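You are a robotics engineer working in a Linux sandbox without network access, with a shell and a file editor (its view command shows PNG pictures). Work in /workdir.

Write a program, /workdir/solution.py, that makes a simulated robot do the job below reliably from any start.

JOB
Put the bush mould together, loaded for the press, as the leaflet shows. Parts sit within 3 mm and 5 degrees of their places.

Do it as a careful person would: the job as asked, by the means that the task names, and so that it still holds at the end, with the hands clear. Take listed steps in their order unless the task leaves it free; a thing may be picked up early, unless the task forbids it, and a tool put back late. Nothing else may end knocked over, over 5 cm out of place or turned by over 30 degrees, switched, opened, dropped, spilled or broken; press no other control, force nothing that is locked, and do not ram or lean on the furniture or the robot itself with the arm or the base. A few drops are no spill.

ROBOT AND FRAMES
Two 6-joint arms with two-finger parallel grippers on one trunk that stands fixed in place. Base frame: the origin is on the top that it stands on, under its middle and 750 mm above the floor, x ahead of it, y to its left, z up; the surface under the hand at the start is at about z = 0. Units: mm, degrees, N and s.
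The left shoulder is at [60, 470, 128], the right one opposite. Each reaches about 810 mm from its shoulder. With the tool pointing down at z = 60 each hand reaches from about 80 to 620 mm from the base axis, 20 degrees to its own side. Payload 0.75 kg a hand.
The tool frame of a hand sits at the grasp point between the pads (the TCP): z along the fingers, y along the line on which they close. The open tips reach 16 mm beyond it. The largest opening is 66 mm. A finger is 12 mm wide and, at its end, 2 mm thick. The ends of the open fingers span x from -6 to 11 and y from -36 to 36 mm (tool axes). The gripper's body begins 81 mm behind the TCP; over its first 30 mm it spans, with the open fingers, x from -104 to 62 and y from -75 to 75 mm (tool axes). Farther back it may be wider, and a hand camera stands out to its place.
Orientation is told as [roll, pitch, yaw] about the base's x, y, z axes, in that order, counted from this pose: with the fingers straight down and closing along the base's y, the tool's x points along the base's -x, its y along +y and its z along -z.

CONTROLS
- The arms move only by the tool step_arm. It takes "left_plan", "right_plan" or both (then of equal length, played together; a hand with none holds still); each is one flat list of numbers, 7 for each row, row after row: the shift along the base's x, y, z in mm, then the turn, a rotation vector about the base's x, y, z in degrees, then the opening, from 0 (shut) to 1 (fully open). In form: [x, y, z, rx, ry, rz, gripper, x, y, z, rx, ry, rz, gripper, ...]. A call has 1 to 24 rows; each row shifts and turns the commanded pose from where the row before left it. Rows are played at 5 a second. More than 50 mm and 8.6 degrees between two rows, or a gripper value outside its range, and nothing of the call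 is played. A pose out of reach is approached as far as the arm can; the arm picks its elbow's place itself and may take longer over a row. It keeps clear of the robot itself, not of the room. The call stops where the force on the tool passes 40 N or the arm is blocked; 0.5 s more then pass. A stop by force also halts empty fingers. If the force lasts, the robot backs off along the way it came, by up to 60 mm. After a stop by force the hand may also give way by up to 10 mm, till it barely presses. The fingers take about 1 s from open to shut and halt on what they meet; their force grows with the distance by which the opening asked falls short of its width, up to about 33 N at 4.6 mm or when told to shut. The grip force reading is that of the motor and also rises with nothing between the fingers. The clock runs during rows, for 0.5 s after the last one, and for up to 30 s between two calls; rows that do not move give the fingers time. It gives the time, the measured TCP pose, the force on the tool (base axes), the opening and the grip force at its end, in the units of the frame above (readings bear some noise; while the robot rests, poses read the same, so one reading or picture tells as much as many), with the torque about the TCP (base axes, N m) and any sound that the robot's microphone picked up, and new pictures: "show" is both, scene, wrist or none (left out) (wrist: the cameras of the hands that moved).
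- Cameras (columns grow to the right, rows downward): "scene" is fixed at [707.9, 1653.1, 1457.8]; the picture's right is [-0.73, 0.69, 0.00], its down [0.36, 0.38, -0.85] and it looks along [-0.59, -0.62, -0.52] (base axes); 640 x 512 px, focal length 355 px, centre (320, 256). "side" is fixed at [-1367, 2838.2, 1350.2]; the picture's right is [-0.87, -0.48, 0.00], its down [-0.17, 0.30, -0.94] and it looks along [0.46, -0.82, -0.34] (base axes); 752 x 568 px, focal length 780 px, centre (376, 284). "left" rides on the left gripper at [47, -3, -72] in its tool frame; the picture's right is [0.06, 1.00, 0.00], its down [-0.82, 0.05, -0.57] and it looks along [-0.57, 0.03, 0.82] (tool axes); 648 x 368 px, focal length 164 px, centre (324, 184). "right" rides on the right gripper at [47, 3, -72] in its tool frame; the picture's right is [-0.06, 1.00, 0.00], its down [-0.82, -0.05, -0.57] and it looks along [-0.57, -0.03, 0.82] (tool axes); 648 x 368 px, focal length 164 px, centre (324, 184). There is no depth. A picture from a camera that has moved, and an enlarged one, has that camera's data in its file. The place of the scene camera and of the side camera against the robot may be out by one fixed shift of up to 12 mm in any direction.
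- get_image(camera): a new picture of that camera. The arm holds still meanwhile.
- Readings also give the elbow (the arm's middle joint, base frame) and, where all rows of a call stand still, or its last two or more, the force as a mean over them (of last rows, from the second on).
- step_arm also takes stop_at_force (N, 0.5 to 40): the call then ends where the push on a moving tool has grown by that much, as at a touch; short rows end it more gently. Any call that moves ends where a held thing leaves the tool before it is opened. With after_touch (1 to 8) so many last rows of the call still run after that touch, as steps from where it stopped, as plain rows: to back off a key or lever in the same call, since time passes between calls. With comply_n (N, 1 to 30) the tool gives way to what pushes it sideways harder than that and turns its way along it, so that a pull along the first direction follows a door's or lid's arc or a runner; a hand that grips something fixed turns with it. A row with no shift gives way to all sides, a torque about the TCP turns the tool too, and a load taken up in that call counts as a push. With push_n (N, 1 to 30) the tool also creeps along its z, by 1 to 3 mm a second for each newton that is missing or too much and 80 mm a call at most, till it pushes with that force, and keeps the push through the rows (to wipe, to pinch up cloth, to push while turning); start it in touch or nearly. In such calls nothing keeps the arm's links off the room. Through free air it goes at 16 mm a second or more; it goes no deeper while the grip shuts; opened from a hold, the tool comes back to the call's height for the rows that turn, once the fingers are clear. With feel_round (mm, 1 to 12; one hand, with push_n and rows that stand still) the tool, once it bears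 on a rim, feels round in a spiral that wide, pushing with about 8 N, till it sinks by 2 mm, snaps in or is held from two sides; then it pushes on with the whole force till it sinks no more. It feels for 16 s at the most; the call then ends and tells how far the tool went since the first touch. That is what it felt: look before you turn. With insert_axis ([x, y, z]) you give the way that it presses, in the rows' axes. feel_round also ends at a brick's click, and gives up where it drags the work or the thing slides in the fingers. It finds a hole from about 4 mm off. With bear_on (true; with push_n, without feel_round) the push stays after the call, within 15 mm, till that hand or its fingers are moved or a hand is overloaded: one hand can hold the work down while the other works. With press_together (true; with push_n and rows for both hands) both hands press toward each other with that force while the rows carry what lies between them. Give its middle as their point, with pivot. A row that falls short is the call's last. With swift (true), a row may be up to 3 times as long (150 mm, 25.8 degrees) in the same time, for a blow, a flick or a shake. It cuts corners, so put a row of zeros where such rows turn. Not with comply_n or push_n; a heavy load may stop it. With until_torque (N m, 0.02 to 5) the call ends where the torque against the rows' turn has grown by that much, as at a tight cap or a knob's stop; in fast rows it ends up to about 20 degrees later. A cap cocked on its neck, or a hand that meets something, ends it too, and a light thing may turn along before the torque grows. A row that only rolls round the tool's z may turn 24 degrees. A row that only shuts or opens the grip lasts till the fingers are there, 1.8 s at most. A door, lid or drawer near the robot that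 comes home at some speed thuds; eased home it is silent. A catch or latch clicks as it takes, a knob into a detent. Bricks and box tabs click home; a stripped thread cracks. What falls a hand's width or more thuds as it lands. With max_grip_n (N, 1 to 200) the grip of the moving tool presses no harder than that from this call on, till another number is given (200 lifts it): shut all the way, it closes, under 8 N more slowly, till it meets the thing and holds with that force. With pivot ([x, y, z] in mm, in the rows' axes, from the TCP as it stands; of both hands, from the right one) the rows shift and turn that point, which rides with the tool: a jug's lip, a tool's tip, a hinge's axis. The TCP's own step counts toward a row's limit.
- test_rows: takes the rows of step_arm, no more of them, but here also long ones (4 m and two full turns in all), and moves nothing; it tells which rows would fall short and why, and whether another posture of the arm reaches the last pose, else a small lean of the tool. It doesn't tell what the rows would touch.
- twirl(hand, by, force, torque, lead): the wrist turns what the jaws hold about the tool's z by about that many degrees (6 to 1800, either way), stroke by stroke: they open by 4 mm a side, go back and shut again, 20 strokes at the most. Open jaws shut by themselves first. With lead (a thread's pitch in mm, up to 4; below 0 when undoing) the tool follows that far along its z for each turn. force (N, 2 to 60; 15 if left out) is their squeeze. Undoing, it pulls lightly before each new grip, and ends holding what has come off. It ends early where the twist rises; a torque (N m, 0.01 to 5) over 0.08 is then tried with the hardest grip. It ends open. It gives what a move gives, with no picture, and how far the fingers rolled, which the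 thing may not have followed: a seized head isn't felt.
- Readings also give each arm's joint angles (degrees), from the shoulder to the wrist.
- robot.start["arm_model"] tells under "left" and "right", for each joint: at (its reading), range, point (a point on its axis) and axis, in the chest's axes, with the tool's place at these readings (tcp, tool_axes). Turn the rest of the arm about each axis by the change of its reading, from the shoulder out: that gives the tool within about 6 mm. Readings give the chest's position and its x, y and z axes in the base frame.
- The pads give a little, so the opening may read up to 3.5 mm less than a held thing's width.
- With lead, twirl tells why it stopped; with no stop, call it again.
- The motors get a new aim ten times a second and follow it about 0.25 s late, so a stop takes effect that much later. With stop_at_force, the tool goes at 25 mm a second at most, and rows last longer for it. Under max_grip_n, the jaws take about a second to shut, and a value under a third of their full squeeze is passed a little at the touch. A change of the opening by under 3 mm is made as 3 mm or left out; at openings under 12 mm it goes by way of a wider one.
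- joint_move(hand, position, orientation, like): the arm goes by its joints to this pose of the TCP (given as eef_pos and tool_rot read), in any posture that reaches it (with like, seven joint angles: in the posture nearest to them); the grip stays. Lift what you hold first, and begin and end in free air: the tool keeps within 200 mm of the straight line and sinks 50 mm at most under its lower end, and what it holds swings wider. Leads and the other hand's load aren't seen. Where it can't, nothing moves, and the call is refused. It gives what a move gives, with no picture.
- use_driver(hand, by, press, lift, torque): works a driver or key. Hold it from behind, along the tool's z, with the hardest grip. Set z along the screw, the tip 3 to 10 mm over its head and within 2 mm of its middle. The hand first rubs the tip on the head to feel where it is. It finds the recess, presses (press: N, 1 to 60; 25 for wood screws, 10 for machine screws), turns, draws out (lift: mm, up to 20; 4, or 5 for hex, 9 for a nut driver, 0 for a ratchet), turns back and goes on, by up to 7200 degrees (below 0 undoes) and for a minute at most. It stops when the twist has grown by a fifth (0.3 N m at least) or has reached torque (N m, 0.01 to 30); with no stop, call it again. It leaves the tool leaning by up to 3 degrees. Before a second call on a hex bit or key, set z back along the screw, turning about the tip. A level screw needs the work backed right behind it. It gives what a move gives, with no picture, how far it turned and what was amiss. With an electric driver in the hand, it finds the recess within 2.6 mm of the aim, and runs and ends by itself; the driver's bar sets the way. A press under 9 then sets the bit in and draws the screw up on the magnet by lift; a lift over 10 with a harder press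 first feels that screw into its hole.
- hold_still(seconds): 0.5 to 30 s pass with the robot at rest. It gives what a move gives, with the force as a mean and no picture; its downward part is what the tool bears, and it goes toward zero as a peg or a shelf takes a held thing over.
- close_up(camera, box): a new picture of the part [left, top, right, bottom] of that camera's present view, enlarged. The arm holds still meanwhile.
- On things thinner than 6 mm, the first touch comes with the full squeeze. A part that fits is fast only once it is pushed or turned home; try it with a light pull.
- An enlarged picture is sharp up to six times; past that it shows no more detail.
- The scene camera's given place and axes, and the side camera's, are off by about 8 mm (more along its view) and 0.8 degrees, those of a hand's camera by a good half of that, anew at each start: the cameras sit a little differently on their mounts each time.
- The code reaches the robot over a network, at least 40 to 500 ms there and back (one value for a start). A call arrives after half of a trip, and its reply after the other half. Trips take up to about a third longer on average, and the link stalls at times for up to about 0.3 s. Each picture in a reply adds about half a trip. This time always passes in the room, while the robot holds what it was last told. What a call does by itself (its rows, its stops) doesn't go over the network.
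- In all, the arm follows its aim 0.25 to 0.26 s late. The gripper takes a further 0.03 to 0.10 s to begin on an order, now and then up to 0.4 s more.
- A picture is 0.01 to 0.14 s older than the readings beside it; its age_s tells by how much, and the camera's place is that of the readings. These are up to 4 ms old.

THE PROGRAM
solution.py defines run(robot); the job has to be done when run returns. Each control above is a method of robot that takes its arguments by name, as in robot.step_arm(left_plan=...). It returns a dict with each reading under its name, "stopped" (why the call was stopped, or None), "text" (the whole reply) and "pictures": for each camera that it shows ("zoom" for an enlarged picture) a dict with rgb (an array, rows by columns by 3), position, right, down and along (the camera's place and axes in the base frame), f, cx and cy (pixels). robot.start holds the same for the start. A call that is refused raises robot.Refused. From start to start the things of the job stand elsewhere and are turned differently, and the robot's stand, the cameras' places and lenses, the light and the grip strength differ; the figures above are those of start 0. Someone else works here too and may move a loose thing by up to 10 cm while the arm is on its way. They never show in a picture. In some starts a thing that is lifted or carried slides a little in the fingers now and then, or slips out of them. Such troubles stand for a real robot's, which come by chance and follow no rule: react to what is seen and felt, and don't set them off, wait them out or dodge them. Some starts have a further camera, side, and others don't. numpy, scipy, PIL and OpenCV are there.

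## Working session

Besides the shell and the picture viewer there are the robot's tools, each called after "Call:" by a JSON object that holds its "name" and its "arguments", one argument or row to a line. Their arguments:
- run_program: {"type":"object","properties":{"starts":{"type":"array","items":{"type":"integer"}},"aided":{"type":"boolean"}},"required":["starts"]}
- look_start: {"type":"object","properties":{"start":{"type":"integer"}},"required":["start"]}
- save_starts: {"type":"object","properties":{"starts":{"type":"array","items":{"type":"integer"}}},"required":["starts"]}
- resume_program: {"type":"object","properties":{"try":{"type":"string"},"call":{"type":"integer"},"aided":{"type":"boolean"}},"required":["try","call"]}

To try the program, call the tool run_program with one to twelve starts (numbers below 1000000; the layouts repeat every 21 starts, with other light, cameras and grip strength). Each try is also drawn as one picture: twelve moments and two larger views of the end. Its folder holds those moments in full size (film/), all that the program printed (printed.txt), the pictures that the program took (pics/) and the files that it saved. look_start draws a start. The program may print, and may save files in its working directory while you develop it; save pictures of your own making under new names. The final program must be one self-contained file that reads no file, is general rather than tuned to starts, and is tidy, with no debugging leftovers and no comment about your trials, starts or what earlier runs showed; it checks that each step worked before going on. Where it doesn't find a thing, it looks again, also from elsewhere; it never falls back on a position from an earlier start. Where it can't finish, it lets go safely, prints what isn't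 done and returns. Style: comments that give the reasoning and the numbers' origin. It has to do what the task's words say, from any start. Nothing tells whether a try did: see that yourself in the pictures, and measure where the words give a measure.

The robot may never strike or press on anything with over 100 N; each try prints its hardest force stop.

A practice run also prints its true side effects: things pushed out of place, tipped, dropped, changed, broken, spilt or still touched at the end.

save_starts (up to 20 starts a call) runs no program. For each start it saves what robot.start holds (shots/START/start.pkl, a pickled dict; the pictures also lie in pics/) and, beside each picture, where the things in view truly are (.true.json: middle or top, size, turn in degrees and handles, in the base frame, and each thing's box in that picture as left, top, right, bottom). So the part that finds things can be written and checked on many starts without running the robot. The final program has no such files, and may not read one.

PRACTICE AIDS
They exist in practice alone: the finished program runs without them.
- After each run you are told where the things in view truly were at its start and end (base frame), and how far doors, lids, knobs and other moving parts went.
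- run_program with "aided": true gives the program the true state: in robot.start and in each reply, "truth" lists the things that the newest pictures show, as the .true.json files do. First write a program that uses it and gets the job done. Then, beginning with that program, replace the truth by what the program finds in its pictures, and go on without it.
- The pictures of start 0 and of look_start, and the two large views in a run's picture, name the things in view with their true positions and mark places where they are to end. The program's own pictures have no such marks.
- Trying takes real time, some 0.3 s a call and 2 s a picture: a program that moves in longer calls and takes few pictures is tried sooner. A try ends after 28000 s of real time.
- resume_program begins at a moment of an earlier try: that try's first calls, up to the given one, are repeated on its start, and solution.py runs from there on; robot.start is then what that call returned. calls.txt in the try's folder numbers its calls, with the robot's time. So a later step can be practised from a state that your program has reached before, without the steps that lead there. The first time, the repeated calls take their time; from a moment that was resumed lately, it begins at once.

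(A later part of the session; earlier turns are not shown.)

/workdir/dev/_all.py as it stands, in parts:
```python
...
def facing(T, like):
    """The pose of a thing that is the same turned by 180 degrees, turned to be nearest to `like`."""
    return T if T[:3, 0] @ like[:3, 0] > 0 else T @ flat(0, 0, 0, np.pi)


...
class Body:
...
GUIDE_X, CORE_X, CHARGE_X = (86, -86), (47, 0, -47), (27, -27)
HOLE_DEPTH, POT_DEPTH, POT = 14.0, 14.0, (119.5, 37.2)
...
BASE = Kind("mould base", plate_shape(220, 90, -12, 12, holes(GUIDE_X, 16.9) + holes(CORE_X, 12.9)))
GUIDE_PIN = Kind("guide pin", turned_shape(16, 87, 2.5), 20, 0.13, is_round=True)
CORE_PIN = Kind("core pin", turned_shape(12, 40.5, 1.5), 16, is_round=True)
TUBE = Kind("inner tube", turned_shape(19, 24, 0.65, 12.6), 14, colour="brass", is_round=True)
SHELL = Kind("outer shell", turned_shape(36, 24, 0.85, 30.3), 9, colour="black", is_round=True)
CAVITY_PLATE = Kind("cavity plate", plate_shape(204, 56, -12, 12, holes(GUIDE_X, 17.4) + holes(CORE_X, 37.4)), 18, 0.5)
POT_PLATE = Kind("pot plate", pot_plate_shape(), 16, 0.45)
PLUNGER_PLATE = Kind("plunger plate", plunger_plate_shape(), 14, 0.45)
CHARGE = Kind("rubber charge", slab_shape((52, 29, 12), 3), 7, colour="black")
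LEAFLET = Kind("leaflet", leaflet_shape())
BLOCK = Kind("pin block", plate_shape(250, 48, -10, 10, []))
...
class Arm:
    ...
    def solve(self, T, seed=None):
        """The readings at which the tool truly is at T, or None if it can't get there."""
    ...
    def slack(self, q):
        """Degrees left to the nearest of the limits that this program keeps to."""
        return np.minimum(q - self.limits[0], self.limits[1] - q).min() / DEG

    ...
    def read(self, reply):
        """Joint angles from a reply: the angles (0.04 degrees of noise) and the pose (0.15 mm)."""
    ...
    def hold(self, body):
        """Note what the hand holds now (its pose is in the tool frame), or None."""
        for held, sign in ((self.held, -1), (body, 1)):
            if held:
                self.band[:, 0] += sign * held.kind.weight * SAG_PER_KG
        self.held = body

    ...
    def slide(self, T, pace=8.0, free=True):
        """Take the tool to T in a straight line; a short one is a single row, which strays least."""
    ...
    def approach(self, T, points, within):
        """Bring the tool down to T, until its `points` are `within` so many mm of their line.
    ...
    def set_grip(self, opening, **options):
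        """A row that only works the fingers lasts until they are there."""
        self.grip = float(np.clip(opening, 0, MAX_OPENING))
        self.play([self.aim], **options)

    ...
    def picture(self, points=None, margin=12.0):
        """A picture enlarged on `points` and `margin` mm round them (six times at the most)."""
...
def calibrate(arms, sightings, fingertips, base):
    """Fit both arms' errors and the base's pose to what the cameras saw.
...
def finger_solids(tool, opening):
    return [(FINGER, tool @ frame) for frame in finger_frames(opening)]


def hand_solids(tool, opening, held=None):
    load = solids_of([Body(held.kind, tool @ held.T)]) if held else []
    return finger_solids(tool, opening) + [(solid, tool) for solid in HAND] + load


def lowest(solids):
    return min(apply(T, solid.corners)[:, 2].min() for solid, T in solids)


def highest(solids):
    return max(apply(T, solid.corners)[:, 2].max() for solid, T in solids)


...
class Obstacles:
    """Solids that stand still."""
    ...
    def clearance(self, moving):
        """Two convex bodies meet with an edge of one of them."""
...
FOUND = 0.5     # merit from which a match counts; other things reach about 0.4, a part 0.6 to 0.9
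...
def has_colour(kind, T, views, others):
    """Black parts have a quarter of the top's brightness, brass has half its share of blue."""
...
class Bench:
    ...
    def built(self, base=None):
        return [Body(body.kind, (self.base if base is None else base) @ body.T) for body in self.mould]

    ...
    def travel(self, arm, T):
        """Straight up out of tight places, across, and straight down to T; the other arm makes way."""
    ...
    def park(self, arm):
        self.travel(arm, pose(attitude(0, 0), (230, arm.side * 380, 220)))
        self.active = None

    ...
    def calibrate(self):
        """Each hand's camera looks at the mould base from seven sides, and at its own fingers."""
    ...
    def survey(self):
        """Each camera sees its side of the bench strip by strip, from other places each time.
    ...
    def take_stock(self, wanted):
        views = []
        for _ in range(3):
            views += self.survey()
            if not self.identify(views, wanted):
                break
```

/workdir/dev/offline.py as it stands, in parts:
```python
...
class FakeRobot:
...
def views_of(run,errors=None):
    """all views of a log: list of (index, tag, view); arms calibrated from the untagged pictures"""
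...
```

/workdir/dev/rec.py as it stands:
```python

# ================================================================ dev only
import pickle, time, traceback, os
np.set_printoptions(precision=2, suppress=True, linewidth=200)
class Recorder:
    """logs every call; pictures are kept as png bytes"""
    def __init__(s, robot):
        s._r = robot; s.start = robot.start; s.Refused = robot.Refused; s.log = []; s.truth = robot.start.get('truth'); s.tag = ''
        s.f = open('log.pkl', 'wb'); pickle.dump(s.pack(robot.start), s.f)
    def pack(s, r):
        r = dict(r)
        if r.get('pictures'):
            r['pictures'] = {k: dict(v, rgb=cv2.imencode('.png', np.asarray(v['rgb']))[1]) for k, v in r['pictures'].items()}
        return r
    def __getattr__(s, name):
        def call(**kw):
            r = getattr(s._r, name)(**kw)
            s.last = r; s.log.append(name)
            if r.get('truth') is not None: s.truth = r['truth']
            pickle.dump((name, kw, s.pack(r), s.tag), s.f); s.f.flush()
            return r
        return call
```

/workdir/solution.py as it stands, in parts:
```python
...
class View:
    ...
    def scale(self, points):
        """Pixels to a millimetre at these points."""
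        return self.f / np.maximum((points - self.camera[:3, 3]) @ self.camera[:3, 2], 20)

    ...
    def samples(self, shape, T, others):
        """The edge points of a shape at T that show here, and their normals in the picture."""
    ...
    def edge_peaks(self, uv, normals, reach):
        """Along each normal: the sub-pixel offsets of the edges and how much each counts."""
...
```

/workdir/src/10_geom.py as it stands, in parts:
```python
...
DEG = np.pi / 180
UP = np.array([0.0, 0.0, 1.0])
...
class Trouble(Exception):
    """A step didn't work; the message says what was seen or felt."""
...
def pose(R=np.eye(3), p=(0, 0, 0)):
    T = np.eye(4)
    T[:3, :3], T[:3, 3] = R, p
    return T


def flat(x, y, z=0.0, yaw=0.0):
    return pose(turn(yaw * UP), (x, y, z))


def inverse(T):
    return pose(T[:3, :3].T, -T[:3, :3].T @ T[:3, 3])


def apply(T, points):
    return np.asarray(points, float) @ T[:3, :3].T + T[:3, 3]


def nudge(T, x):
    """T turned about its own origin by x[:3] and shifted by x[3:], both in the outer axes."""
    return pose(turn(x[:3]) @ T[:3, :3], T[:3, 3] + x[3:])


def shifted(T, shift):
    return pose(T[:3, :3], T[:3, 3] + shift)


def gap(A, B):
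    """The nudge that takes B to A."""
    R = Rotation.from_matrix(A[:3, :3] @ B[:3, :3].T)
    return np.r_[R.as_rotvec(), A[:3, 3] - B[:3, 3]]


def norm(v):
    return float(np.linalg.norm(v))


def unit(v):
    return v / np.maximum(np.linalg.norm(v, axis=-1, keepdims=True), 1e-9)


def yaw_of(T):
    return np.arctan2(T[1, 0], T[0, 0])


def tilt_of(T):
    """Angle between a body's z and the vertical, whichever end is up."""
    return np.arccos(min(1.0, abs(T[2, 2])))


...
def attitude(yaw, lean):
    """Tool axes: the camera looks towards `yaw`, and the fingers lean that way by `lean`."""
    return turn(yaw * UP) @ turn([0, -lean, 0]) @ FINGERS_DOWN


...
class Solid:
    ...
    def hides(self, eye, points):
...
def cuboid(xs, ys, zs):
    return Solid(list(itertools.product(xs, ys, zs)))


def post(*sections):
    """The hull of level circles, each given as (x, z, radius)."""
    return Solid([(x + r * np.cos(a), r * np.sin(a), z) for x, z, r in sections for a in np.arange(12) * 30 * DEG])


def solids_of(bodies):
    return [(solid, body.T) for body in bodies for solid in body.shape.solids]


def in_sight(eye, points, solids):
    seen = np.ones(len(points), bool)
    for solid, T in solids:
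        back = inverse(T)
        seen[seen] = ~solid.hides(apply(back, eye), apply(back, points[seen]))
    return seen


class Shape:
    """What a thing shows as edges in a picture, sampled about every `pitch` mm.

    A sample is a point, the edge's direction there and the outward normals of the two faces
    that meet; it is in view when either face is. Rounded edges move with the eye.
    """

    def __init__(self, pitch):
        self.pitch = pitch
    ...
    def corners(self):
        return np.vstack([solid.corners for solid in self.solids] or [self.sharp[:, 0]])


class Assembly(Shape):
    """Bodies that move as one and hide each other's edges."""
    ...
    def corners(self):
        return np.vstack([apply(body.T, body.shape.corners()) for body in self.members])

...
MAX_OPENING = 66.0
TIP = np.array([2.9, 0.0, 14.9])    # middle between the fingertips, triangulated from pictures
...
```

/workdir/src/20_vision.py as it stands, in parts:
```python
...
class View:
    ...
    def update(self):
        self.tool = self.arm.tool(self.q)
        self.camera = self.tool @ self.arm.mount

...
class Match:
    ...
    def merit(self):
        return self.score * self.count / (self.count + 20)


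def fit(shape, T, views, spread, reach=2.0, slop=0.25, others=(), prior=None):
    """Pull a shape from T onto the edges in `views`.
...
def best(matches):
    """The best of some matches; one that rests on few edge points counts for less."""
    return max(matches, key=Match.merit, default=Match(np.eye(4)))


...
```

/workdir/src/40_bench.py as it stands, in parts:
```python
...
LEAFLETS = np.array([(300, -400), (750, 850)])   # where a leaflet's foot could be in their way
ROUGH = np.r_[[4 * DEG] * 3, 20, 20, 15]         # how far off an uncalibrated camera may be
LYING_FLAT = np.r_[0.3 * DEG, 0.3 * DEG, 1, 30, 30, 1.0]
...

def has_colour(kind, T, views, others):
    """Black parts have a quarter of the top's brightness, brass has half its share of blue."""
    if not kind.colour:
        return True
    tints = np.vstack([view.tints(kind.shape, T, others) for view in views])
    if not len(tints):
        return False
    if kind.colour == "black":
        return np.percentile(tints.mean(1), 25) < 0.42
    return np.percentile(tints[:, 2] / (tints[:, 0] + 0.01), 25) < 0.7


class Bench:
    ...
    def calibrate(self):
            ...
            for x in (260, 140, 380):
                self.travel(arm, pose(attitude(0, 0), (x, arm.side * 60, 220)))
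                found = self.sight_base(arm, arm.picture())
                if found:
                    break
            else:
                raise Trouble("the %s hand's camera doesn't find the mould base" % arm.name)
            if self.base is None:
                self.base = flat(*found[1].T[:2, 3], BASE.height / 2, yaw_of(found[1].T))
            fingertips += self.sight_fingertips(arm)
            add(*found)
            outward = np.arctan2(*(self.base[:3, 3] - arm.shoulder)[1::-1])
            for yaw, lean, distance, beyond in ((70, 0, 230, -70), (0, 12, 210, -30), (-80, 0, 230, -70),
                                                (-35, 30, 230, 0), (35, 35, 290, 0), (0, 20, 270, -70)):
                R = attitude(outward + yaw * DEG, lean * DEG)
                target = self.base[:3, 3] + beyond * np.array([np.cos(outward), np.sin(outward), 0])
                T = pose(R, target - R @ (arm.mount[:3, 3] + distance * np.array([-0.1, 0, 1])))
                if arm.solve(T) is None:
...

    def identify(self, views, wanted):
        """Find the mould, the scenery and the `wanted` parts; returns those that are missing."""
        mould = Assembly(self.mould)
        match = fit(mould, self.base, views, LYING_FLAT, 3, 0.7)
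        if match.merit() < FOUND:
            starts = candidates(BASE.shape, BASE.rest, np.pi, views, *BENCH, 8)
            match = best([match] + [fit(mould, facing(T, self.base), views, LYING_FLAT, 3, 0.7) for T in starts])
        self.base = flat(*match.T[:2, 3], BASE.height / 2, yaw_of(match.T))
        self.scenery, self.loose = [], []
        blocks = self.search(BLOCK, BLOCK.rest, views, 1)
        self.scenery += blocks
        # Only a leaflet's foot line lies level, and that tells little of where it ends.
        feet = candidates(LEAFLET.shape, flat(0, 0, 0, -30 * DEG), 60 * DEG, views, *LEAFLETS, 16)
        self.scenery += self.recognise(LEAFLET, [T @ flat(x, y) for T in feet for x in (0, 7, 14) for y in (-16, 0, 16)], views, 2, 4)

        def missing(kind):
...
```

```bash
cd /workdir && python3 - <<'EOF'
p='src/10_geom.py';s=open(p).read()
a=s.index('def in_sight');b=s.index('class Shape:')
s=s[:a]+'''def in_sight(eye, points, solids):
    seen = np.ones(len(points), bool)
    if not (len(points) and solids):
        return seen
    # Only solids whose bounding ball meets a ray need the full test.
    towards = np.array([T[:3, :3] @ solid.middle + T[:3, 3] for solid, T in solids]) - eye
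    passing = (towards ** 2).sum(1) - np.maximum((unit(points - eye) @ towards.T).max(0), 0) ** 2
    for (solid, T), square in zip(solids, passing):
        if square < solid.radius ** 2:
            back = inverse(T)
            seen[seen] = ~solid.hides(apply(back, eye), apply(back, points[seen]))
    return seen


'''+s[b:]
open(p,'w').write(s)
EOF
cat > src/50_job.py <<'EOF'

# ---------------------------------------------------------------- the job

class Place:
    """Where a part goes, in the base's frame. From `entry` mm above it something guides it."""

    def __init__(self, kind, T, entry):
        self.kind, self.T, self.entry = kind, T, entry
        self.yaws = np.arange(24) * 15 * DEG if kind.is_round else (0, np.pi)


def leaflet_places():
    """The leaflet's steps 2 to 9, each from right to left or the other way as the base lies."""
    top = BASE.height / 2
    guide_tops, core_tops = (top - HOLE_DEPTH + pin.height for pin in (GUIDE_PIN, CORE_PIN))
    cavity_top = top + CAVITY_PLATE.height
    pot_top = cavity_top + POT_PLATE.height
    charge_top = pot_top - POT_DEPTH + CHARGE.height
    # The plunger plate's holes begin 12 mm above the plunger's face.
    steps = [(GUIDE_PIN, GUIDE_X, top - HOLE_DEPTH, top), (CORE_PIN, CORE_X, top - HOLE_DEPTH, top),
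             (TUBE, CORE_X, top, core_tops), (CAVITY_PLATE, [0], top, guide_tops),
             (SHELL, CORE_X, top, cavity_top), (POT_PLATE, [0], cavity_top, guide_tops),
             (CHARGE, CHARGE_X, pot_top - POT_DEPTH, pot_top), (PLUNGER_PLATE, [0], charge_top, guide_tops - 12)]
    return [Place(kind, flat(x, 0, foot + kind.height / 2), mouth - foot) for kind, xs, foot, mouth in steps for x in xs]


def is_plate(kind):
    return kind.length > 100


def room_to_open(kind):
    """An opening that leaves 5 mm on either side of a part."""
    return min(MAX_OPENING, kind.width + 10)


def upended(T, up):
    """A round part's pose with that end called its top which points along `up`."""
    return T if T[:3, 2] @ up > 0 else T @ pose(np.diag([1.0, -1, -1]))


def grasp(body, yaw, lean):
    """The tool pose that takes a body by its top, and the body's pose in that tool frame."""
    kind, T = body.kind, body.T
    corner = 6 * abs(np.sin(lean))      # a leaning fingertip's corner is that much below its middle
    if tilt_of(T) < 45 * DEG:
        T = upended(T, UP)
        R, depth = T[:3, :3] @ attitude(yaw, lean), kind.bite / 2 - corner
    else:
        R, depth = attitude(np.arctan2(T[1, 2], T[0, 2]) + yaw, lean), min(5, kind.width / 2 - 2 - corner)
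        T = upended(T, -R[:, 2] * (1, 1, 0))
    tip = apply(T, (kind.height - kind.bite) / 2 * UP) + R[:, 2] * depth / np.cos(lean)
    tool = pose(R, tip - R @ TIP)
    return tool, Body(kind, inverse(tool) @ T)


class Option:
    """A way to do something, and how easy it is for the arm (see Job.ease)."""

    def __init__(self, ease=-np.inf, **what):
        self.ease = ease
        self.__dict__.update(what)

    def __bool__(self):
        return bool(self.ease > -np.inf)


def easiest(options):
    return max(options, key=lambda option: option.ease, default=Option())


HOVER = 16.0        # a held part's height over its entry while the camera looks
EASY_ENOUGH = 20.0  # of 21.3: no need to look for a better way


class Job(Bench):
    def __init__(self, robot):
        super().__init__(robot)
        self.to_do = leaflet_places()
        self.stock_known = False

    # -- planning

    def ease(self, arm, tool, kind, rise, bodies):
        """Points for working at a pose and `rise` mm above it: up to 12 for clearance, 4.5 for
        slack in the joints and 4.8 for a bent elbow, which places the tool more precisely."""
        q = arm.solve(tool)
        high = None if q is None else arm.solve(shifted(tool, rise * UP), q)
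        if high is None:
            return -np.inf
        hand = hand_solids(tool, room_to_open(kind))
        bottom = lowest(hand)
        # What is lower than the fingertips can't be met on the way down.
        obstacles = Obstacles([solid for solid in solids_of(bodies) if highest([solid]) > bottom - 1])
        clear = min(obstacles.clearance(hand), lowest(hand[2:]))
        if clear < 2.5:
            return -np.inf
        return (min(clear, 12) + 0.3 * min(arm.slack(q), arm.slack(high), 15)
                + 0.08 * min(min(q[2], high[2]) / DEG, 60) - 0.02 * abs(q[3]) / DEG)

    def release_height(self, tool, rim):
        """How far above its place a part is let go, so that the fingertips stay above the rim."""
        return max(0.0, rim + 0.8 - lowest(finger_solids(tool, 0)))

    def support(self):
        """The uppermost plate of the mould, in the base's frame."""
        return [body for body in self.mould if is_plate(body.kind)][-1]

    def plan_seat(self, arm, held, place):
        """How to turn a held part for its place."""
        target = self.base @ place.T
        rim = (self.base @ self.support().T)[2, 3] + self.support().kind.height / 2
        # What the part goes over ends up between the fingers with it.
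        bodies = [body for body in self.bodies() if is_plate(body.kind) or norm((body.T - target)[:2, 3]) > 5]
        options = []
        for yaw in place.yaws:
            seat = place.T @ flat(0, 0, 0, yaw)
            tool = self.base @ seat @ inverse(held.T)
            height = self.release_height(tool, rim)
            if height < place.entry - 3:
                ease = self.ease(arm, shifted(tool, height * UP), held.kind, place.entry + HOVER + 8 - height, bodies)
                options.append(Option(ease, seat=seat, height=height))
        return easiest(options)

    def plan_spot(self, arm, held, spots):
        """How to stand a held part on one of some free spots."""
        kind, options = held.kind, []
        for spot, yaw in itertools.product(spots, np.arange(12) * 30 * DEG):
            T = flat(*spot, 0, yaw) @ kind.rest
            if Obstacles(solids_of(self.bodies())).clearance(solids_of([Body(kind, T)])) > 20:
                options.append(Option(self.ease(arm, T @ inverse(held.T), kind, 50, self.bodies()), T=T))
        return easiest(options)

    def free_spots(self, kind):
        """Places with room round them, those first that are within easy reach of both arms."""
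        obstacles = Obstacles(solids_of(self.bodies()))
        disc = post((0, 1, kind.width / 2 + 10), (0, 60, kind.width / 2 + 25))
        spots = [(x, y) for x in range(130, 440, 25) for y in range(-400, 301, 25)
                 if obstacles.clearance([(disc, flat(x, y))]) > 15]
        return sorted(spots, key=lambda spot: abs(spot[1]) + 0.5 * abs(spot[0] - 170))

    def plan_pick(self, body, onward):
        """The arm and grasp for a body; `onward(arm, held)` plans what follows with it."""
        kind, options = body.kind, []
        others = [other for other in self.bodies() if other is not body]
        upright = tilt_of(body.T) < 45 * DEG
        yaws = np.arange(24) * 15 * DEG if upright and kind.is_round else (0, np.pi)
        # A lying part has to turn by a right angle: half of it before the grasp, half after.
        for lean in (0, 10, 20, -12, 30, -24) if upright else (45, -45, 40, -40, 50):
            for arm in self.arms:
                picks = []
                for yaw in yaws:
                    tool, held = grasp(body, yaw, lean * DEG)
                    ease = self.ease(arm, tool, kind, kind.bite + 45, others)
                    picks.append(Option(ease, arm=arm, body=body, yaw=yaw, lean=lean * DEG, held=held))
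                for pick in picks if not upright else [easiest(picks)]:
                    if pick:
                        pick.then = onward(arm, pick.held)
                        pick.ease = (pick.ease + pick.then.ease - 0.1 * abs(lean)) / 2
                        options.append(pick)
            if easiest(options).ease > EASY_ENOUGH - 0.1 * abs(lean) - 1:
                break
        return easiest(options)

    def plan(self, place):
        """The part to fetch for a place: straight there, or else by way of a free spot."""
        def seat(arm, held):
            return self.plan_seat(arm, held, place)

        parts = [body for body in self.loose if body.kind is place.kind]
        if not parts:
            raise Trouble("no %s is in sight" % place.kind.name)
        direct = easiest(self.plan_pick(body, seat) for body in parts)
        if direct.ease > 12:
            return direct
        for spot in self.free_spots(place.kind)[:12:2]:
            relay = easiest(self.plan_pick(body, lambda arm, held: self.plan_spot(arm, held, [spot])) for body in parts)
            if relay.ease > direct.ease and self.plan_pick(Body(place.kind, relay.then.T), seat).ease > max(direct.ease, 12):
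                return relay
        if not direct:
            raise Trouble("neither arm can bring a %s to its place" % place.kind.name)
        return direct

    # -- picking

    def look_at(self, arm, body):
        """Measure a loose part from close by. It may have been moved since the survey."""
        kind, others = body.kind, [other for other in self.bodies() if other is not body]
        view = arm.picture(apply(body.T, body.shape.corners()), 18)
        spread = np.r_[0.7 * DEG, 0.7 * DEG, 10 * DEG, 10, 10, 2.5]
        starts = [shifted(body.T, (x, y, 0)) for x, y in ((0, 0), (4, 0), (-4, 0), (0, 4), (0, -4))]
        match = best(fit(body.shape, T, [view], spread, 2.5, 0.3, others, body.T) for T in starts)
        if match.merit() < FOUND or not has_colour(kind, match.T, [view], others):
            self.stock_known = False
            raise Trouble("the %s isn't where it was" % kind.name)
        body.T = match.T

    def pick(self, plan):
        arm, body, kind = plan.arm, plan.body, plan.body.kind
        arm.grip = room_to_open(kind)
        self.travel(arm, shifted(grasp(body, plan.yaw, plan.lean)[0], (kind.bite + 25) * UP))
        self.look_at(arm, body)
        tool = grasp(body, plan.yaw, plan.lean)[0]
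        over = highest(solids_of([body])) + 3 - lowest(finger_solids(tool, 0))
        arm.approach(shifted(tool, over * UP), [TIP], 1.5)
        arm.slide(tool, free=False)
        for _ in range(3):
            miss = apply(arm.tool(), TIP) - apply(tool, TIP)
            if abs(miss @ tool[:3, 1]) < 1.0 and norm(miss[:2]) < 2 and abs(miss[2]) < 1.3:
                break
            if norm(miss) > 7:
                self.stock_known = False
                raise Trouble("the fingers met something on their way down to the %s" % kind.name)
            arm.slide(tool)
        arm.set_grip(0, rest=2, max_grip_n=15 if kind is CHARGE else 200)
        self.loose.remove(body)
        # The pads centre the part between them.
        T = inverse(arm.tool()) @ (upended(body.T, -tool[:3, 2]) if kind.is_round else body.T)
        arm.hold(Body(kind, shifted(T, -apply(T, (kind.height - kind.bite) / 2 * UP) * (0, 1, 0))))
        self.check_hold(arm)

    def check_hold(self, arm):
        """The opening reads up to 3.5 mm less than a held thing's width."""
        kind = arm.held.kind
        if not -5.5 < arm.opening - kind.width < 2:
            arm.hold(None)
            arm.grip = max(arm.opening + 6, room_to_open(kind))
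            self.stock_known = False
            raise Trouble("the fingers stand %.1f mm apart, so they don't hold the %s" % (arm.opening, kind.name))

    def look_in_hand(self, arm, view, others):
        """Measure how the held part sits. The pads leave it free to slide and turn along them."""
        held, axes = arm.held, np.kron(np.eye(2), view.tool[:3, :3])
        T = view.tool @ held.T
        spread = axes @ np.diag(np.r_[1.5 * DEG, 8 * DEG, 1.5 * DEG, 5, 0.8, 5] ** 2) @ axes.T
        match = best(fit(held.shape, T, [view], spread, reach, 0.2, others) for reach in (1, 2.5))
        if match.merit() < 0.7:
            starts = [nudge(T, np.r_[angle * DEG * view.tool[:3, 1], 0, 0, -drop])
                      for drop in (0, 4, 8, 13) for angle in (0, 7, -7, 15, -15)]
            match = best([match] + [fit(held.shape, start, [view], spread, 2.5, 0.2, others) for start in starts])
        if match.merit() < 0.4:
            raise Trouble("the %s doesn't show between the fingers as it should" % held.kind.name)
        held.T = inverse(view.tool) @ match.T

    # -- placing

    def look_at_mould(self, view, base, others, spread):
        """The base's pose as this picture has it, with all that is built on it."""
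        mould = Assembly(self.mould)
        match = best(fit(mould, base, [view], spread, reach, 0.4, others) for reach in (1.5, 4))
        if match.merit() < 0.45:
            self.stock_known = False
            raise Trouble("the mould isn't where it was")
        return match.T

    def aim(self, arm, place):
        """Hover over a place and see the held part and the mould in one picture, so that what
        the arm is off by drops out. Returns the plan and the base's pose as seen."""
        kind = place.kind
        for _ in range(3):
            plan = self.plan_seat(arm, arm.held, place)
            if not plan:
                raise Trouble("the %s can't reach its place as it sits in the hand" % kind.name)
            hover = shifted(self.base @ plan.seat @ inverse(arm.held.T), (place.entry + HOVER) * UP)
            if is_plate(kind):
                # A plate would hide the mould, so it hovers beside it.
                sides = [shifted(hover, side * self.base[:3, 1] + 10 * UP) for side in (80, -80)]
                hover = max(sides, key=lambda T: self.ease(arm, T, kind, 10, self.bodies()))
            self.travel(arm, hover)
            self.check_hold(arm)
            before = arm.held.T
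            around = apply(self.base @ place.T, cuboid((-45, 45), (-30, 30), (0, 12)).corners)
            view = arm.picture(None if is_plate(kind) else np.vstack([around, apply(arm.tool() @ before, kind.shape.corners())]), 4)
            self.look_in_hand(arm, view, [])
            load = [Body(kind, view.tool @ arm.held.T)]
            base = self.look_at_mould(view, self.base, load, np.r_[1.5 * DEG, 1.5 * DEG, 3 * DEG, 6, 6, 4])
            if norm((base - self.base)[:2, 3]) > 4:
                self.base = flat(*base[:2, 3], BASE.height / 2, yaw_of(base))
            if not is_plate(kind):
                # The plate that takes the part has a play of its own on the guide pins.
                support = self.support()
                others = load + [body for body in self.built(base) if body.kind is not support.kind]
                spread = np.r_[[0.3 * DEG] * 3, 0.8, 0.8, 0.5]
                base = fit(support.shape, base @ support.T, [view], spread, 1.2, 0.2, others).T @ inverse(support.T)
            if norm(gap(arm.held.T, before)[:3]) < 6 * DEG:
                return plan, base
        raise Trouble("the %s keeps turning in the fingers" % kind.name)

    def lower(self, arm, goal):
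        """Down along the tool's own line to the height of `goal`; tells how far short it stays.

        The soft joints push with about 1 N for each mm that the command lies beyond.
        """
        def short():
            return arm.tool()[2, 3] - goal[2, 3]

        line = arm.tool()
        for extra in (0, 2, 7):
            arm.slide(shifted(line, (goal[2, 3] - line[2, 3] - extra) * UP), free=False)
            if short() < 1.5:
                break
        return short()

    def let_go(self, arm):
        kind = arm.held.kind
        arm.hold(None)
        arm.set_grip(room_to_open(kind), rest=2)
        arm.slide(shifted(arm.tool(), (kind.bite + 14) * UP), free=False)

    def insert(self, arm, place):
        """Put the held part in its place; returns the base's pose as this arm saw it."""
        kind = place.kind
        for _ in range(4):
            plan, base = self.aim(arm, place)
            seated = base @ plan.seat @ inverse(arm.held.T)

            def above(height):
                return shifted(seated, height * base[:3, 2])

            if is_plate(kind):
                arm.slide(above(place.entry + HOVER + 6), 16)
            leading = [(x, 0, -kind.height / 2) for x in (GUIDE_X if is_plate(kind) else [0])]
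            arm.approach(above(place.entry + 3), apply(arm.held.T, leading), 0.8 if is_plate(kind) else 0.55)
            self.check_hold(arm)
            engaged = max(place.entry - 5, plan.height)
            if self.lower(arm, above(engaged)) > place.entry - engaged - 1.5:
                print("The %s stopped at the mouth of its place." % kind.name)
                arm.slide(shifted(arm.tool(), HOVER * UP), free=False)
                continue
            if engaged > plan.height + 1:
                self.lower(arm, above(plan.height))
            self.check_hold(arm)
            self.let_go(arm)
            return base, plan.seat
        raise Trouble("the %s doesn't go in" % kind.name)

    def verify(self, arm, place, base, seat):
        """Measure the part against the mould. If it sits well it joins it; else it is loose again."""
        kind = place.kind
        around = apply(base @ seat, cuboid((-45, 45), (-45, 45), (0, kind.height / 2)).corners)
        view = arm.picture(None if is_plate(kind) else around, 4)
        base = self.look_at_mould(view, base, [Body(kind, base @ seat)], np.r_[[0.5 * DEG] * 3, 1.5, 1.5, 1.5])
        play = 3.0 if kind is CHARGE else 0.8
        spread = np.r_[3 * DEG, 3 * DEG, play * DEG, play, play, 8]
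        heights = np.arange(0, place.entry + 3, 5.0)
        match = best(fit(kind.shape, shifted(base @ seat, h * UP), [view], spread, 2.0, 0.25, self.built(base)) for h in heights)
        off = gap(inverse(base) @ match.T, seat)
        if match.merit() < 0.35:
            self.stock_known = False
            raise Trouble("the %s doesn't show in its place" % kind.name)
        if norm(off[3:]) > 2.4 or norm(off[:2] if kind.is_round else off[:3]) > 4 * DEG:
            self.loose.append(Body(kind, self.base @ inverse(base) @ match.T))
            raise Trouble("the %s sits %.1f mm and %.1f degrees off its place" % (kind.name, norm(off[3:]), norm(off[:3]) / DEG))
        self.mould.append(Body(kind, seat))

    def stand(self, arm, plan):
        """Stand the held part on the top, as `plan_spot` planned it."""
        kind = arm.held.kind
        self.travel(arm, shifted(plan.T @ inverse(arm.held.T), 30 * UP))
        self.check_hold(arm)
        self.look_in_hand(arm, arm.picture(apply(arm.tool() @ arm.held.T, kind.shape.corners()), 15), [])
        tool = plan.T @ inverse(arm.held.T)
        arm.approach(shifted(tool, 6 * UP), [TIP], 3)
        self.lower(arm, shifted(tool, -2.5 * UP))
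        self.loose.append(Body(kind, flat(*(arm.tool() @ arm.held.T)[:2, 3], 0, yaw_of(plan.T)) @ kind.rest))
        self.let_go(arm)

    def empty_hand(self, arm):
        """Stand what a hand holds on a free spot, or else lay it down there as it hangs."""
        self.check_hold(arm)
        spots = sorted(self.free_spots(arm.held.kind), key=lambda spot: norm(spot - arm.tool()[:2, 3]))
        for spot in spots[:30:3]:
            plan = self.plan_spot(arm, arm.held, [spot])
            if plan.ease > 12:
                return self.stand(arm, plan)
        for spot in spots:
            tool = pose(arm.tool()[:3, :3], (*spot, 0))
            tool = shifted(tool, -lowest(hand_solids(tool, arm.opening, arm.held)) * UP)
            if self.ease(arm, tool, arm.held.kind, 50, self.bodies()) > 0:
                self.travel(arm, shifted(tool, 30 * UP))
                self.lower(arm, tool)
                self.stock_known = False
                return self.let_go(arm)
        raise Trouble("there is no spot to put down the %s" % arm.held.kind.name)

    # -- the whole

    def fill(self, place):
        """One try at a place."""
        for arm in self.arms:
            if arm.held:
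                self.empty_hand(arm)
        if not self.stock_known or not any(body.kind is place.kind for body in self.loose):
            self.take_stock([later.kind for later in self.to_do])
            self.stock_known = True
        for _ in range(3):
            plan = self.plan(place)
            self.pick(plan)
            if hasattr(plan.then, "seat"):
                return self.verify(plan.arm, place, *self.insert(plan.arm, place))
            self.stand(plan.arm, plan.then)
        raise Trouble("the %s doesn't get any nearer to its place" % place.kind.name)

    def assemble(self):
        self.calibrate()
        while self.to_do:
            self.persist(self.fill, 8, self.to_do[0])
            self.to_do.pop(0)

    def persist(self, action, tries, *arguments):
        for left in reversed(range(tries)):
            try:
                return action(*arguments)
            except (Trouble, self.robot.Refused) as trouble:
                if not left:
                    raise Trouble(trouble)
                print("Trying again: %s." % trouble)

    def withdraw(self, arm):
        if arm.held:
            self.empty_hand(arm)
        self.park(arm)
EOF
cat > src/90_run.py <<'EOF'


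def run(robot):
    job = Job(robot)
    try:
        job.assemble()
        print("The mould is together and loaded.")
    except Trouble as trouble:
        print("Stopping, as %s. Not in the mould: %s." % (trouble, ", ".join(place.kind.name for place in job.to_do)))
    for arm in job.arms:
        try:
            job.persist(job.withdraw, 3, arm)
        except Trouble as trouble:
            print("The %s hand isn't clear: %s." % (arm.name, trouble))
EOF
cat > dev/t6.py <<'EOF'
# offline planning check on truth layouts
from offline import *
import json
K={k.name:k for k in(BASE,GUIDE_PIN,CORE_PIN,TUBE,SHELL,CAVITY_PLATE,POT_PLATE,PLUNGER_PLATE,CHARGE,BLOCK,LEAFLET)}
def job_of(run):
    start,log,arms,B,V=views_of(run);j=Job(FakeRobot(start));j.arms=list(arms.values())
    j.base,sc,lo=pickle.load(open(f'/workdir/dev/stock_{run}.pkl','rb'));j.scenery=[Body(K[n],T) for n,T in sc];j.loose=[Body(K[n],T) for n,T in lo];j.floor=32
    return j
if __name__=='__main__':
  for run in sys.argv[1:]:
    j=job_of(run);print(run)
    for pl in j.to_do:
        t0=time.time()
        for _ in range(3):
            try: p=j.plan(pl)
            except Trouble as e: print('  !!',e);break
            j.loose.remove(p.body);direct=hasattr(p.then,'seat')
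            tool=grasp(p.body,p.yaw,p.lean)[0];t2=(j.base@p.then.seat if direct else p.then.T)@inverse(p.held.T)
            print('  %-14s %-5s ease %.1f (then %.1f) lean %3d'%(pl.kind.name,p.arm.name,p.ease,p.then.ease,p.lean/DEG),p.body.T[:2,3].round(),'h %.1f'%p.then.height if direct else 'RELAY',(p.arm.solve(tool)/DEG).round(),(p.arm.solve(t2)/DEG).round(),'%.1fs'%(time.time()-t0))
            if direct: j.mould.append(Body(pl.kind,p.then.seat));break
            j.loose.append(Body(pl.kind,p.then.T))
EOF
python3 dev/t6.py 008_start0 008_start2
```

```text
008_start0
  guide pin      left  ease 21.0 (then 21.3) lean   0 [408.  87.] h 0.0 [  47.   35.   65.    2.   81. -154.] [ 66.  26.  79.   1.  76. -90.] 0.5s
  guide pin      right ease 21.2 (then 21.2) lean   0 [ 391. -120.] h 0.0 [48. 28. 78. -4. 72. 97.] [ 59.  13. 100.  -4.  64.  93.] 0.2s
  core pin       right ease 19.2 (then 17.3) lean   0 [ 465. -135.] h 0.0 [ 41.  39.  67.  -4.  71. 130.] [ 69.  35.  74.  -4.  69. 148.] 0.8s
  core pin       right ease 21.2 (then 21.2) lean   0 [ 134. -222.] h 0.0 [ 75.  -5. 136.  -4.  47.  92.] [ 66.  28.  86.  -4.  64. 100.] 0.5s
  core pin       right ease 18.8 (then 21.1) lean  10 [457. -10.] h 0.0 [52. 53. 41. -5. 73.  5.] [ 65.  26.  89. -10.  70. 147.] 0.2s
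  inner tube     left  ease 20.7 (then 20.2) lean   0 [341. 298.] h 0.0 [ 31.   8. 122.   1.  51. -88.] [ 66.  37.  69.   1.  75. -14.] 1.1s
  inner tube     left  ease 20.6 (then 19.9) lean   0 [298. 267.] h 0.0 [  40.    5.  126.    1.   50. -124.] [ 67.  47.  51.   1.  83. 152.] 0.8s
  inner tube     left  ease 19.2 (then 18.2) lean  10 [246. 310.] h 0.0 [ 44.  -1. 134.  -5.  57. 153.] [ 68.  52.  41.   3.  78. -13.] 0.5s
  cavity plate   right ease 21.2 (then 21.2) lean   0 [132. -79.] h 0.0 [ 82.  20. 106.  -4.  52. -22.] [ 66.  28.  87.  -4.  63. 145.] 0.1s
  !! neither arm can bring a outer shell to its place
  !! neither arm can bring a outer shell to its place
  !! neither arm can bring a outer shell to its place
  pot plate      right ease 19.7 (then 21.2) lean   0 [ 330. -286.] h 0.0 [ 37.   8. 123.  -4.  46. -54.] [ 66.  26.  85.  -4.  66. 145.] 0.0s
  !! neither arm can bring a rubber charge to its place
  !! neither arm can bring a rubber charge to its place
  plunger plate  right ease 21.2 (then 21.2) lean   0 [ 432. -370.] h 0.0 [ 17.  16. 110.  -5.  51.  96.] [ 66.  25.  83.  -4.  70. 145.] 0.0s
008_start2
  guide pin      left  ease 21.0 (then 21.3) lean   0 [440. 109.] h 0.0 [  45.   36.   63.   -1.   78. -154.] [61. 29. 76. -0. 74. 84.] 1.1s
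  guide pin      right ease 20.8 (then 21.3) lean   0 [439. -99.] h 0.0 [  45.   38.   60.   -3.   85. -150.] [56. 16. 95. -2. 71. 90.] 0.4s
  core pin       right ease 20.8 (then 21.3) lean  10 [ 428. -153.] h 0.0 [ 40.  26.  90.   1.  57. -19.] [ 62.  35.  72.   2.  66. -26.] 1.9s
  core pin       right ease 21.3 (then 21.3) lean   0 [220. -13.] h 0.0 [70. 31. 81. -2. 70. 86.] [61. 33. 76. -2. 73. 80.] 0.9s
  core pin       left  ease 19.6 (then 19.0) lean  10 [242. 174.] h 0.0 [ 60.   4. 124.  -0.  40.  -3.] [ 67.  52.  42.   4.  75. -31.] 0.4s
  inner tube     left  ease 20.7 (then 20.1) lean   0 [163. 204.] h 0.0 [ 70.   1. 131.  -0.  46.  91.] [ 63.  37.  69.  -0.  71. 147.] 1.5s
  inner tube     left  ease 20.6 (then 20.0) lean   0 [208.  85.] h 0.0 [ 70.  21. 102.  -0.  55.  81.] [ 66.  47.  51.  -0.  80. 149.] 1.3s
  inner tube     left  ease 18.2 (then 18.6) lean  10 [168. 319.] h 0.0 [ 59. -11. 145.  -4.  53. 164.] [ 67.  52.  43.   4.  75. -31.] 0.4s
  cavity plate   right ease 21.3 (then 21.3) lean   0 [ 175. -189.] h 0.0 [ 67.   4. 129.  -2.  50. 145.] [ 61.  33.  78.  -2.  72. 155.] 0.0s
  !! neither arm can bring a outer shell to its place
  !! neither arm can bring a outer shell to its place
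  !! neither arm can bring a outer shell to its place
  pot plate      right ease 21.3 (then 21.3) lean   0 [ 333. -304.] h 0.0 [ 31.   7. 125.  -2.  51. 143.] [ 61.  31.  76.  -2.  76. 155.] 0.0s
  !! neither arm can bring a rubber charge to its place
  !! neither arm can bring a rubber charge to its place
  plunger plate  right ease 21.2 (then 21.3) lean   0 [ 449. -330.] h 0.0 [ 20.  21. 103.  -3.  60. 110.] [ 61.  30.  73.  -2.  79. 155.] 0.0s
```

```bash
cd /workdir && python3 - <<'EOF'
p='src/50_job.py';s=open(p).read()
s=s.replace("> bottom - 1])","> bottom - 0.5])")
s=s.replace("- 0.02 * abs(q[3]) / DEG)","- (0.02 * abs(q[3]) + 0.004 * abs(q[5])) / DEG)")
s=s.replace('''"""The leaflet's steps 2 to 9, each from right to left or the other way as the base lies."""''','''"""The leaflet's steps 2 to 9. Each begins on the right, where fewer parts can easily be brought."""''')
open(p,'w').write(s)
p='src/40_bench.py';s=open(p).read()
s=s.replace('''                self.base = flat(*found[1].T[:2, 3], BASE.height / 2, yaw_of(found[1].T))
''','''                self.base = level(facing(found[1].T, flat(0, 0, 0, -np.pi / 2)))
''')
s=s.replace("self.base = flat(*match.T[:2, 3], BASE.height / 2, yaw_of(match.T))","self.base = level(match.T)")
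s=s.replace('''def has_colour(''','''def level(base):
    return flat(*base[:2, 3], BASE.height / 2, yaw_of(base))


def has_colour(''')
open(p,'w').write(s)
p='src/50_job.py';s=open(p).read()
s=s.replace("self.base = flat(*base[:2, 3], BASE.height / 2, yaw_of(base))","self.base = level(base)")
open(p,'w').write(s)
EOF
cat > dev/trace.py <<'EOF'
# tracing: wraps Job methods, prints what they measured, saves annotated pictures
TR = dict(n=0, dir='ann', t0=time.time(), robot=None, fits=[])
def _say(*a): print('[%4d %4.0fs]' % (len(TR['robot'].log) if hasattr(TR['robot'], 'f') else TR['robot'].i, time.time() - TR['t0']), *a, flush=True)
def _fmt(g): return '%s deg %s mm' % ((g[:3] / DEG).round(1), g[3:].round(1))
_fit = fit
def fit(shape, T, views, spread, reach=2.0, slop=0.25, others=(), prior=None):
    m = _fit(shape, T, views, spread, reach, slop, others, prior)
    if len(views) == 1: TR['fits'].append((shape, m, views[0], others, reach))
    return m
def _flush(name):
    fits, TR['fits'] = TR['fits'], []
    views = list(dict.fromkeys(f[2] for f in fits)); out = []
    for v in views:
        im = v.rgb.copy()
        for shape in dict.fromkeys(f[0] for f in fits if f[2] is v):
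            _, m, _, others, _ = max((f for f in fits if f[0] is shape and f[2] is v), key=lambda f: f[1].merit())
            out.append('%.2f/%d' % (m.merit(), m.count))
            P, uv, n = v.samples(shape, m.T, others)
            if len(P):
                off, st = v.edge_peaks(uv, n, 4); w = (st * np.exp(-.5 * (off / max(1, .25 * v.scale(m.T[:3, 3]))) ** 2)).max(1)
                for p, k in zip(uv, w): cv2.circle(im, (int(round(p[0])), int(round(p[1]))), 1, (0, 255, 0) if k > .4 else (255, 0, 0), -1)
        im = im[::-1, ::-1].copy(); cv2.putText(im, '%03d %s' % (TR['n'], name), (4, 16), 0, .5, (255, 0, 255), 1, cv2.LINE_AA)
        os.makedirs(TR['dir'], exist_ok=True); cv2.imwrite('%s/%03d_%s.jpg' % (TR['dir'], TR['n'], name.replace(' ', '_')), im[..., ::-1], [1, 92]); TR['n'] += 1
    return '#%d merits %s' % (TR['n'] - 1, ' '.join(out))
def _wrap(cls, name, after=None, before=None):
    f = getattr(cls, name)
    def g(self, *a, **k):
        ctx = before(self, *a) if before else None
        try: r = f(self, *a, **k)
        except Trouble as e:
            _say('  !', name, e, _flush(name + ' FAIL') if TR['fits'] else ''); raise
        if after: after(self, r, ctx, *a)
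        return r
    setattr(cls, name, g)
def _cal(s, r, c): TR['fits'] = []; _say('calibrated', s.base[:2, 3].round(1), round(yaw_of(s.base) / DEG, 1), [(a.errors / np.r_[[DEG]*9, 1, 1, 1, [DEG]*3, 1, 1, 1]).round(1).tolist() for a in s.arms])
_wrap(Bench, 'calibrate', _cal)
def _id(s, r, c, *a): TR['fits'] = []; _say('stock: missing', [k.name for k in r], s.base[:2, 3].round(1), [(b.kind.name, b.T[:3, 3].round().astype(int).tolist()) + (('lying',) if tilt_of(b.T) > .5 else ()) for b in s.scenery + s.loose])
_wrap(Bench, 'identify', _id)
_wrap(Job, 'plan', lambda s, p, c, pl: _say('PLAN', pl.kind.name, pl.T[0, 3], p.arm.name, 'from', p.body.T[:2, 3].round(), 'ease %.1f/%.1f lean %d' % (p.ease, p.then.ease, round(p.lean / DEG)), '' if hasattr(p.then, 'seat') else 'RELAY'))
_wrap(Job, 'look_at', lambda s, r, c, arm, b: _say('  look', _fmt(gap(b.T, c)), _flush('look ' + b.kind.name)), lambda s, arm, b: b.T)
_wrap(Job, 'pick', lambda s, r, c, p: _say('  picked: opening %.1f' % p.arm.opening, 'off', _fmt(gap(p.arm.held.T, grasp(p.body, p.yaw, p.lean)[1].T))))
_wrap(Job, 'look_in_hand', lambda s, r, c, arm, *a: _say('  in hand', _fmt(gap(arm.held.T, c))), lambda s, arm, *a: arm.held.T)
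_wrap(Job, 'aim', lambda s, r, c, arm, pl: _say('  aim: base', _fmt(gap(r[1], s.base)), _flush('aim ' + pl.kind.name), (arm.q / DEG).round()))
_wrap(Arm, 'approach', lambda s, r, c, T, *a: _say('  approach off %.2f' % r, _fmt(gap(s.tool(), T))))
_wrap(Job, 'lower', lambda s, r, c, arm, T: _say('  lower: short %.1f' % r, _fmt(gap(arm.tool(), T)), 'F', arm.force))
def _ver(s, r, c, arm, pl, base, seat):
    fits = TR['fits']; b = best(f[1] for f in fits if isinstance(f[0], Assembly)); m = best(f[1] for f in fits if f[0] is pl.kind.shape)
    _say('  OK', pl.kind.name, _fmt(gap(inverse(b.T) @ m.T, seat)), 'base', _fmt(gap(b.T, base)), _flush('verify ' + pl.kind.name))
_wrap(Job, 'verify', _ver)
_wrap(Job, 'stand', lambda s, r, c, *a: _say('  stood', _flush('stand')))
_wrap(Bench, 'travel')
EOF
cat > dev/tail_job.py <<'EOF'
_run = run
def run(robot):
    robot = TR['robot'] = Recorder(robot); TR['t0'] = time.time()
    try: _run(robot)
    except Exception: traceback.print_exc(); print(traceback.format_exc())
    _say('end')
    for _ in range(12): print('.' * 160)
EOF
cat > build.sh <<'EOF'
#!/bin/bash
# build.sh            -> final solution ; build.sh TAIL -> dev build
cd /workdir
if [ -z "$1" ]; then cat src/[0-9]*.py > solution.py; else cat src/[0-9]*.py dev/rec.py dev/trace.py dev/tail_$1.py > solution.py; fi
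python3 -m py_compile solution.py && rm -rf __pycache__ && wc -l solution.py
EOF
sed -i "/range(12): print/d" dev/tail_job.py
python3 dev/t6.py 010_start5 | cut -c1-150; ./build.sh job
```

```text
010_start5
  guide pin      left  ease 21.2 (then 21.2) lean   0 [405. 129.] h 0.0 [43. 28. 76.  5. 77.  1.] [62. 14. 97.  5. 69. -7.] 0.4s
  guide pin      right ease 21.2 (then 21.2) lean   0 [377. -76.] h 0.0 [50. 33. 68.  2. 80. -0.] [62. 22. 85.  2. 74. -7.] 0.2s
  core pin       right ease 20.5 (then 20.8) lean  10 [ 516. -276.] h 0.0 [22. 28. 88.  4. 56. -8.] [ 68.  41.  62.   7.  70. -32.] 1.0s
  core pin       right ease 21.2 (then 21.3) lean   0 [142.  39.] h 0.0 [80. 37. 70.  2. 74.  6.] [67. 39. 66.  2. 77. -1.] 0.6s
  core pin       left  ease 20.6 (then 21.1) lean  10 [320. 210.] h 0.0 [ 45.   7. 120.   1.  44.  15.] [ 65.  35.  73.   7.  64. -19.] 0.4s
  inner tube     left  ease 20.6 (then 20.0) lean   0 [276. 224.] h 0.0 [ 47.   7. 123.   5.  51.  -1.] [ 64.  24.  91.   5.  66. -20.] 0.6s
  inner tube     left  ease 21.2 (then 21.2) lean   0 [298. 355.] h 0.0 [ 24.  -3. 135.   5.  48.   5.] [65. 33. 76.  5. 72. -4.] 0.5s
  inner tube     left  ease 20.1 (then 19.4) lean   0 [252. 179.] h 0.0 [ 55.  10. 118.   5.  53.  79.] [ 66.  42.  59.   5.  80. -18.] 0.2s
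  cavity plate   right ease 20.9 (then 20.6) lean   0 [ 102. -189.] h 0.0 [ 81.   1. 132.   2.  48.   8.] [ 68.  39.  66.   2.  76. -31.] 0.0s
  outer shell    left  ease 21.1 (then 21.1) lean   0 [263. 286.] h 10.9 [ 40.  -2. 133.   5.  50.  -7.] [ 64.  24.  90.   5.  67. -20.] 0.6s
  outer shell    left  ease 21.2 (then 21.2) lean   0 [406. 248.] h 10.9 [ 31.  20. 102.   5.  59. -15.] [65. 32. 76.  5. 73. -4.] 0.5s
  outer shell    left  ease 19.8 (then 20.5) lean   0 [ 96. 254.] h 10.9 [ 79. -12. 144.   5.  49.  -5.] [ 66.  42.  58.   5.  81. -18.] 0.3s
  pot plate      right ease 20.8 (then 20.6) lean   0 [ 243. -269.] h 0.0 [ 47.  -1. 135.   3.  47. -63.] [ 68.  38.  64.   2.  79. -31.] 0.0s
  rubber charge  left  ease 21.2 (then 21.1) lean   0 [ 94. 163.] h 10.9 [ 82.   5. 127.   5.  49.   2.] [ 64.  26.  83.   5.  72. -20.] 0.1s
  !! neither arm can bring a rubber charge to its place
  plunger plate  right ease 20.9 (then 20.7) lean   0 [ 376. -247.] h 0.0 [ 35.  17. 108.   2.  56. -47.] [ 68.  37.  61.   2.  83. -31.] 0.0s
1695 solution.py
```

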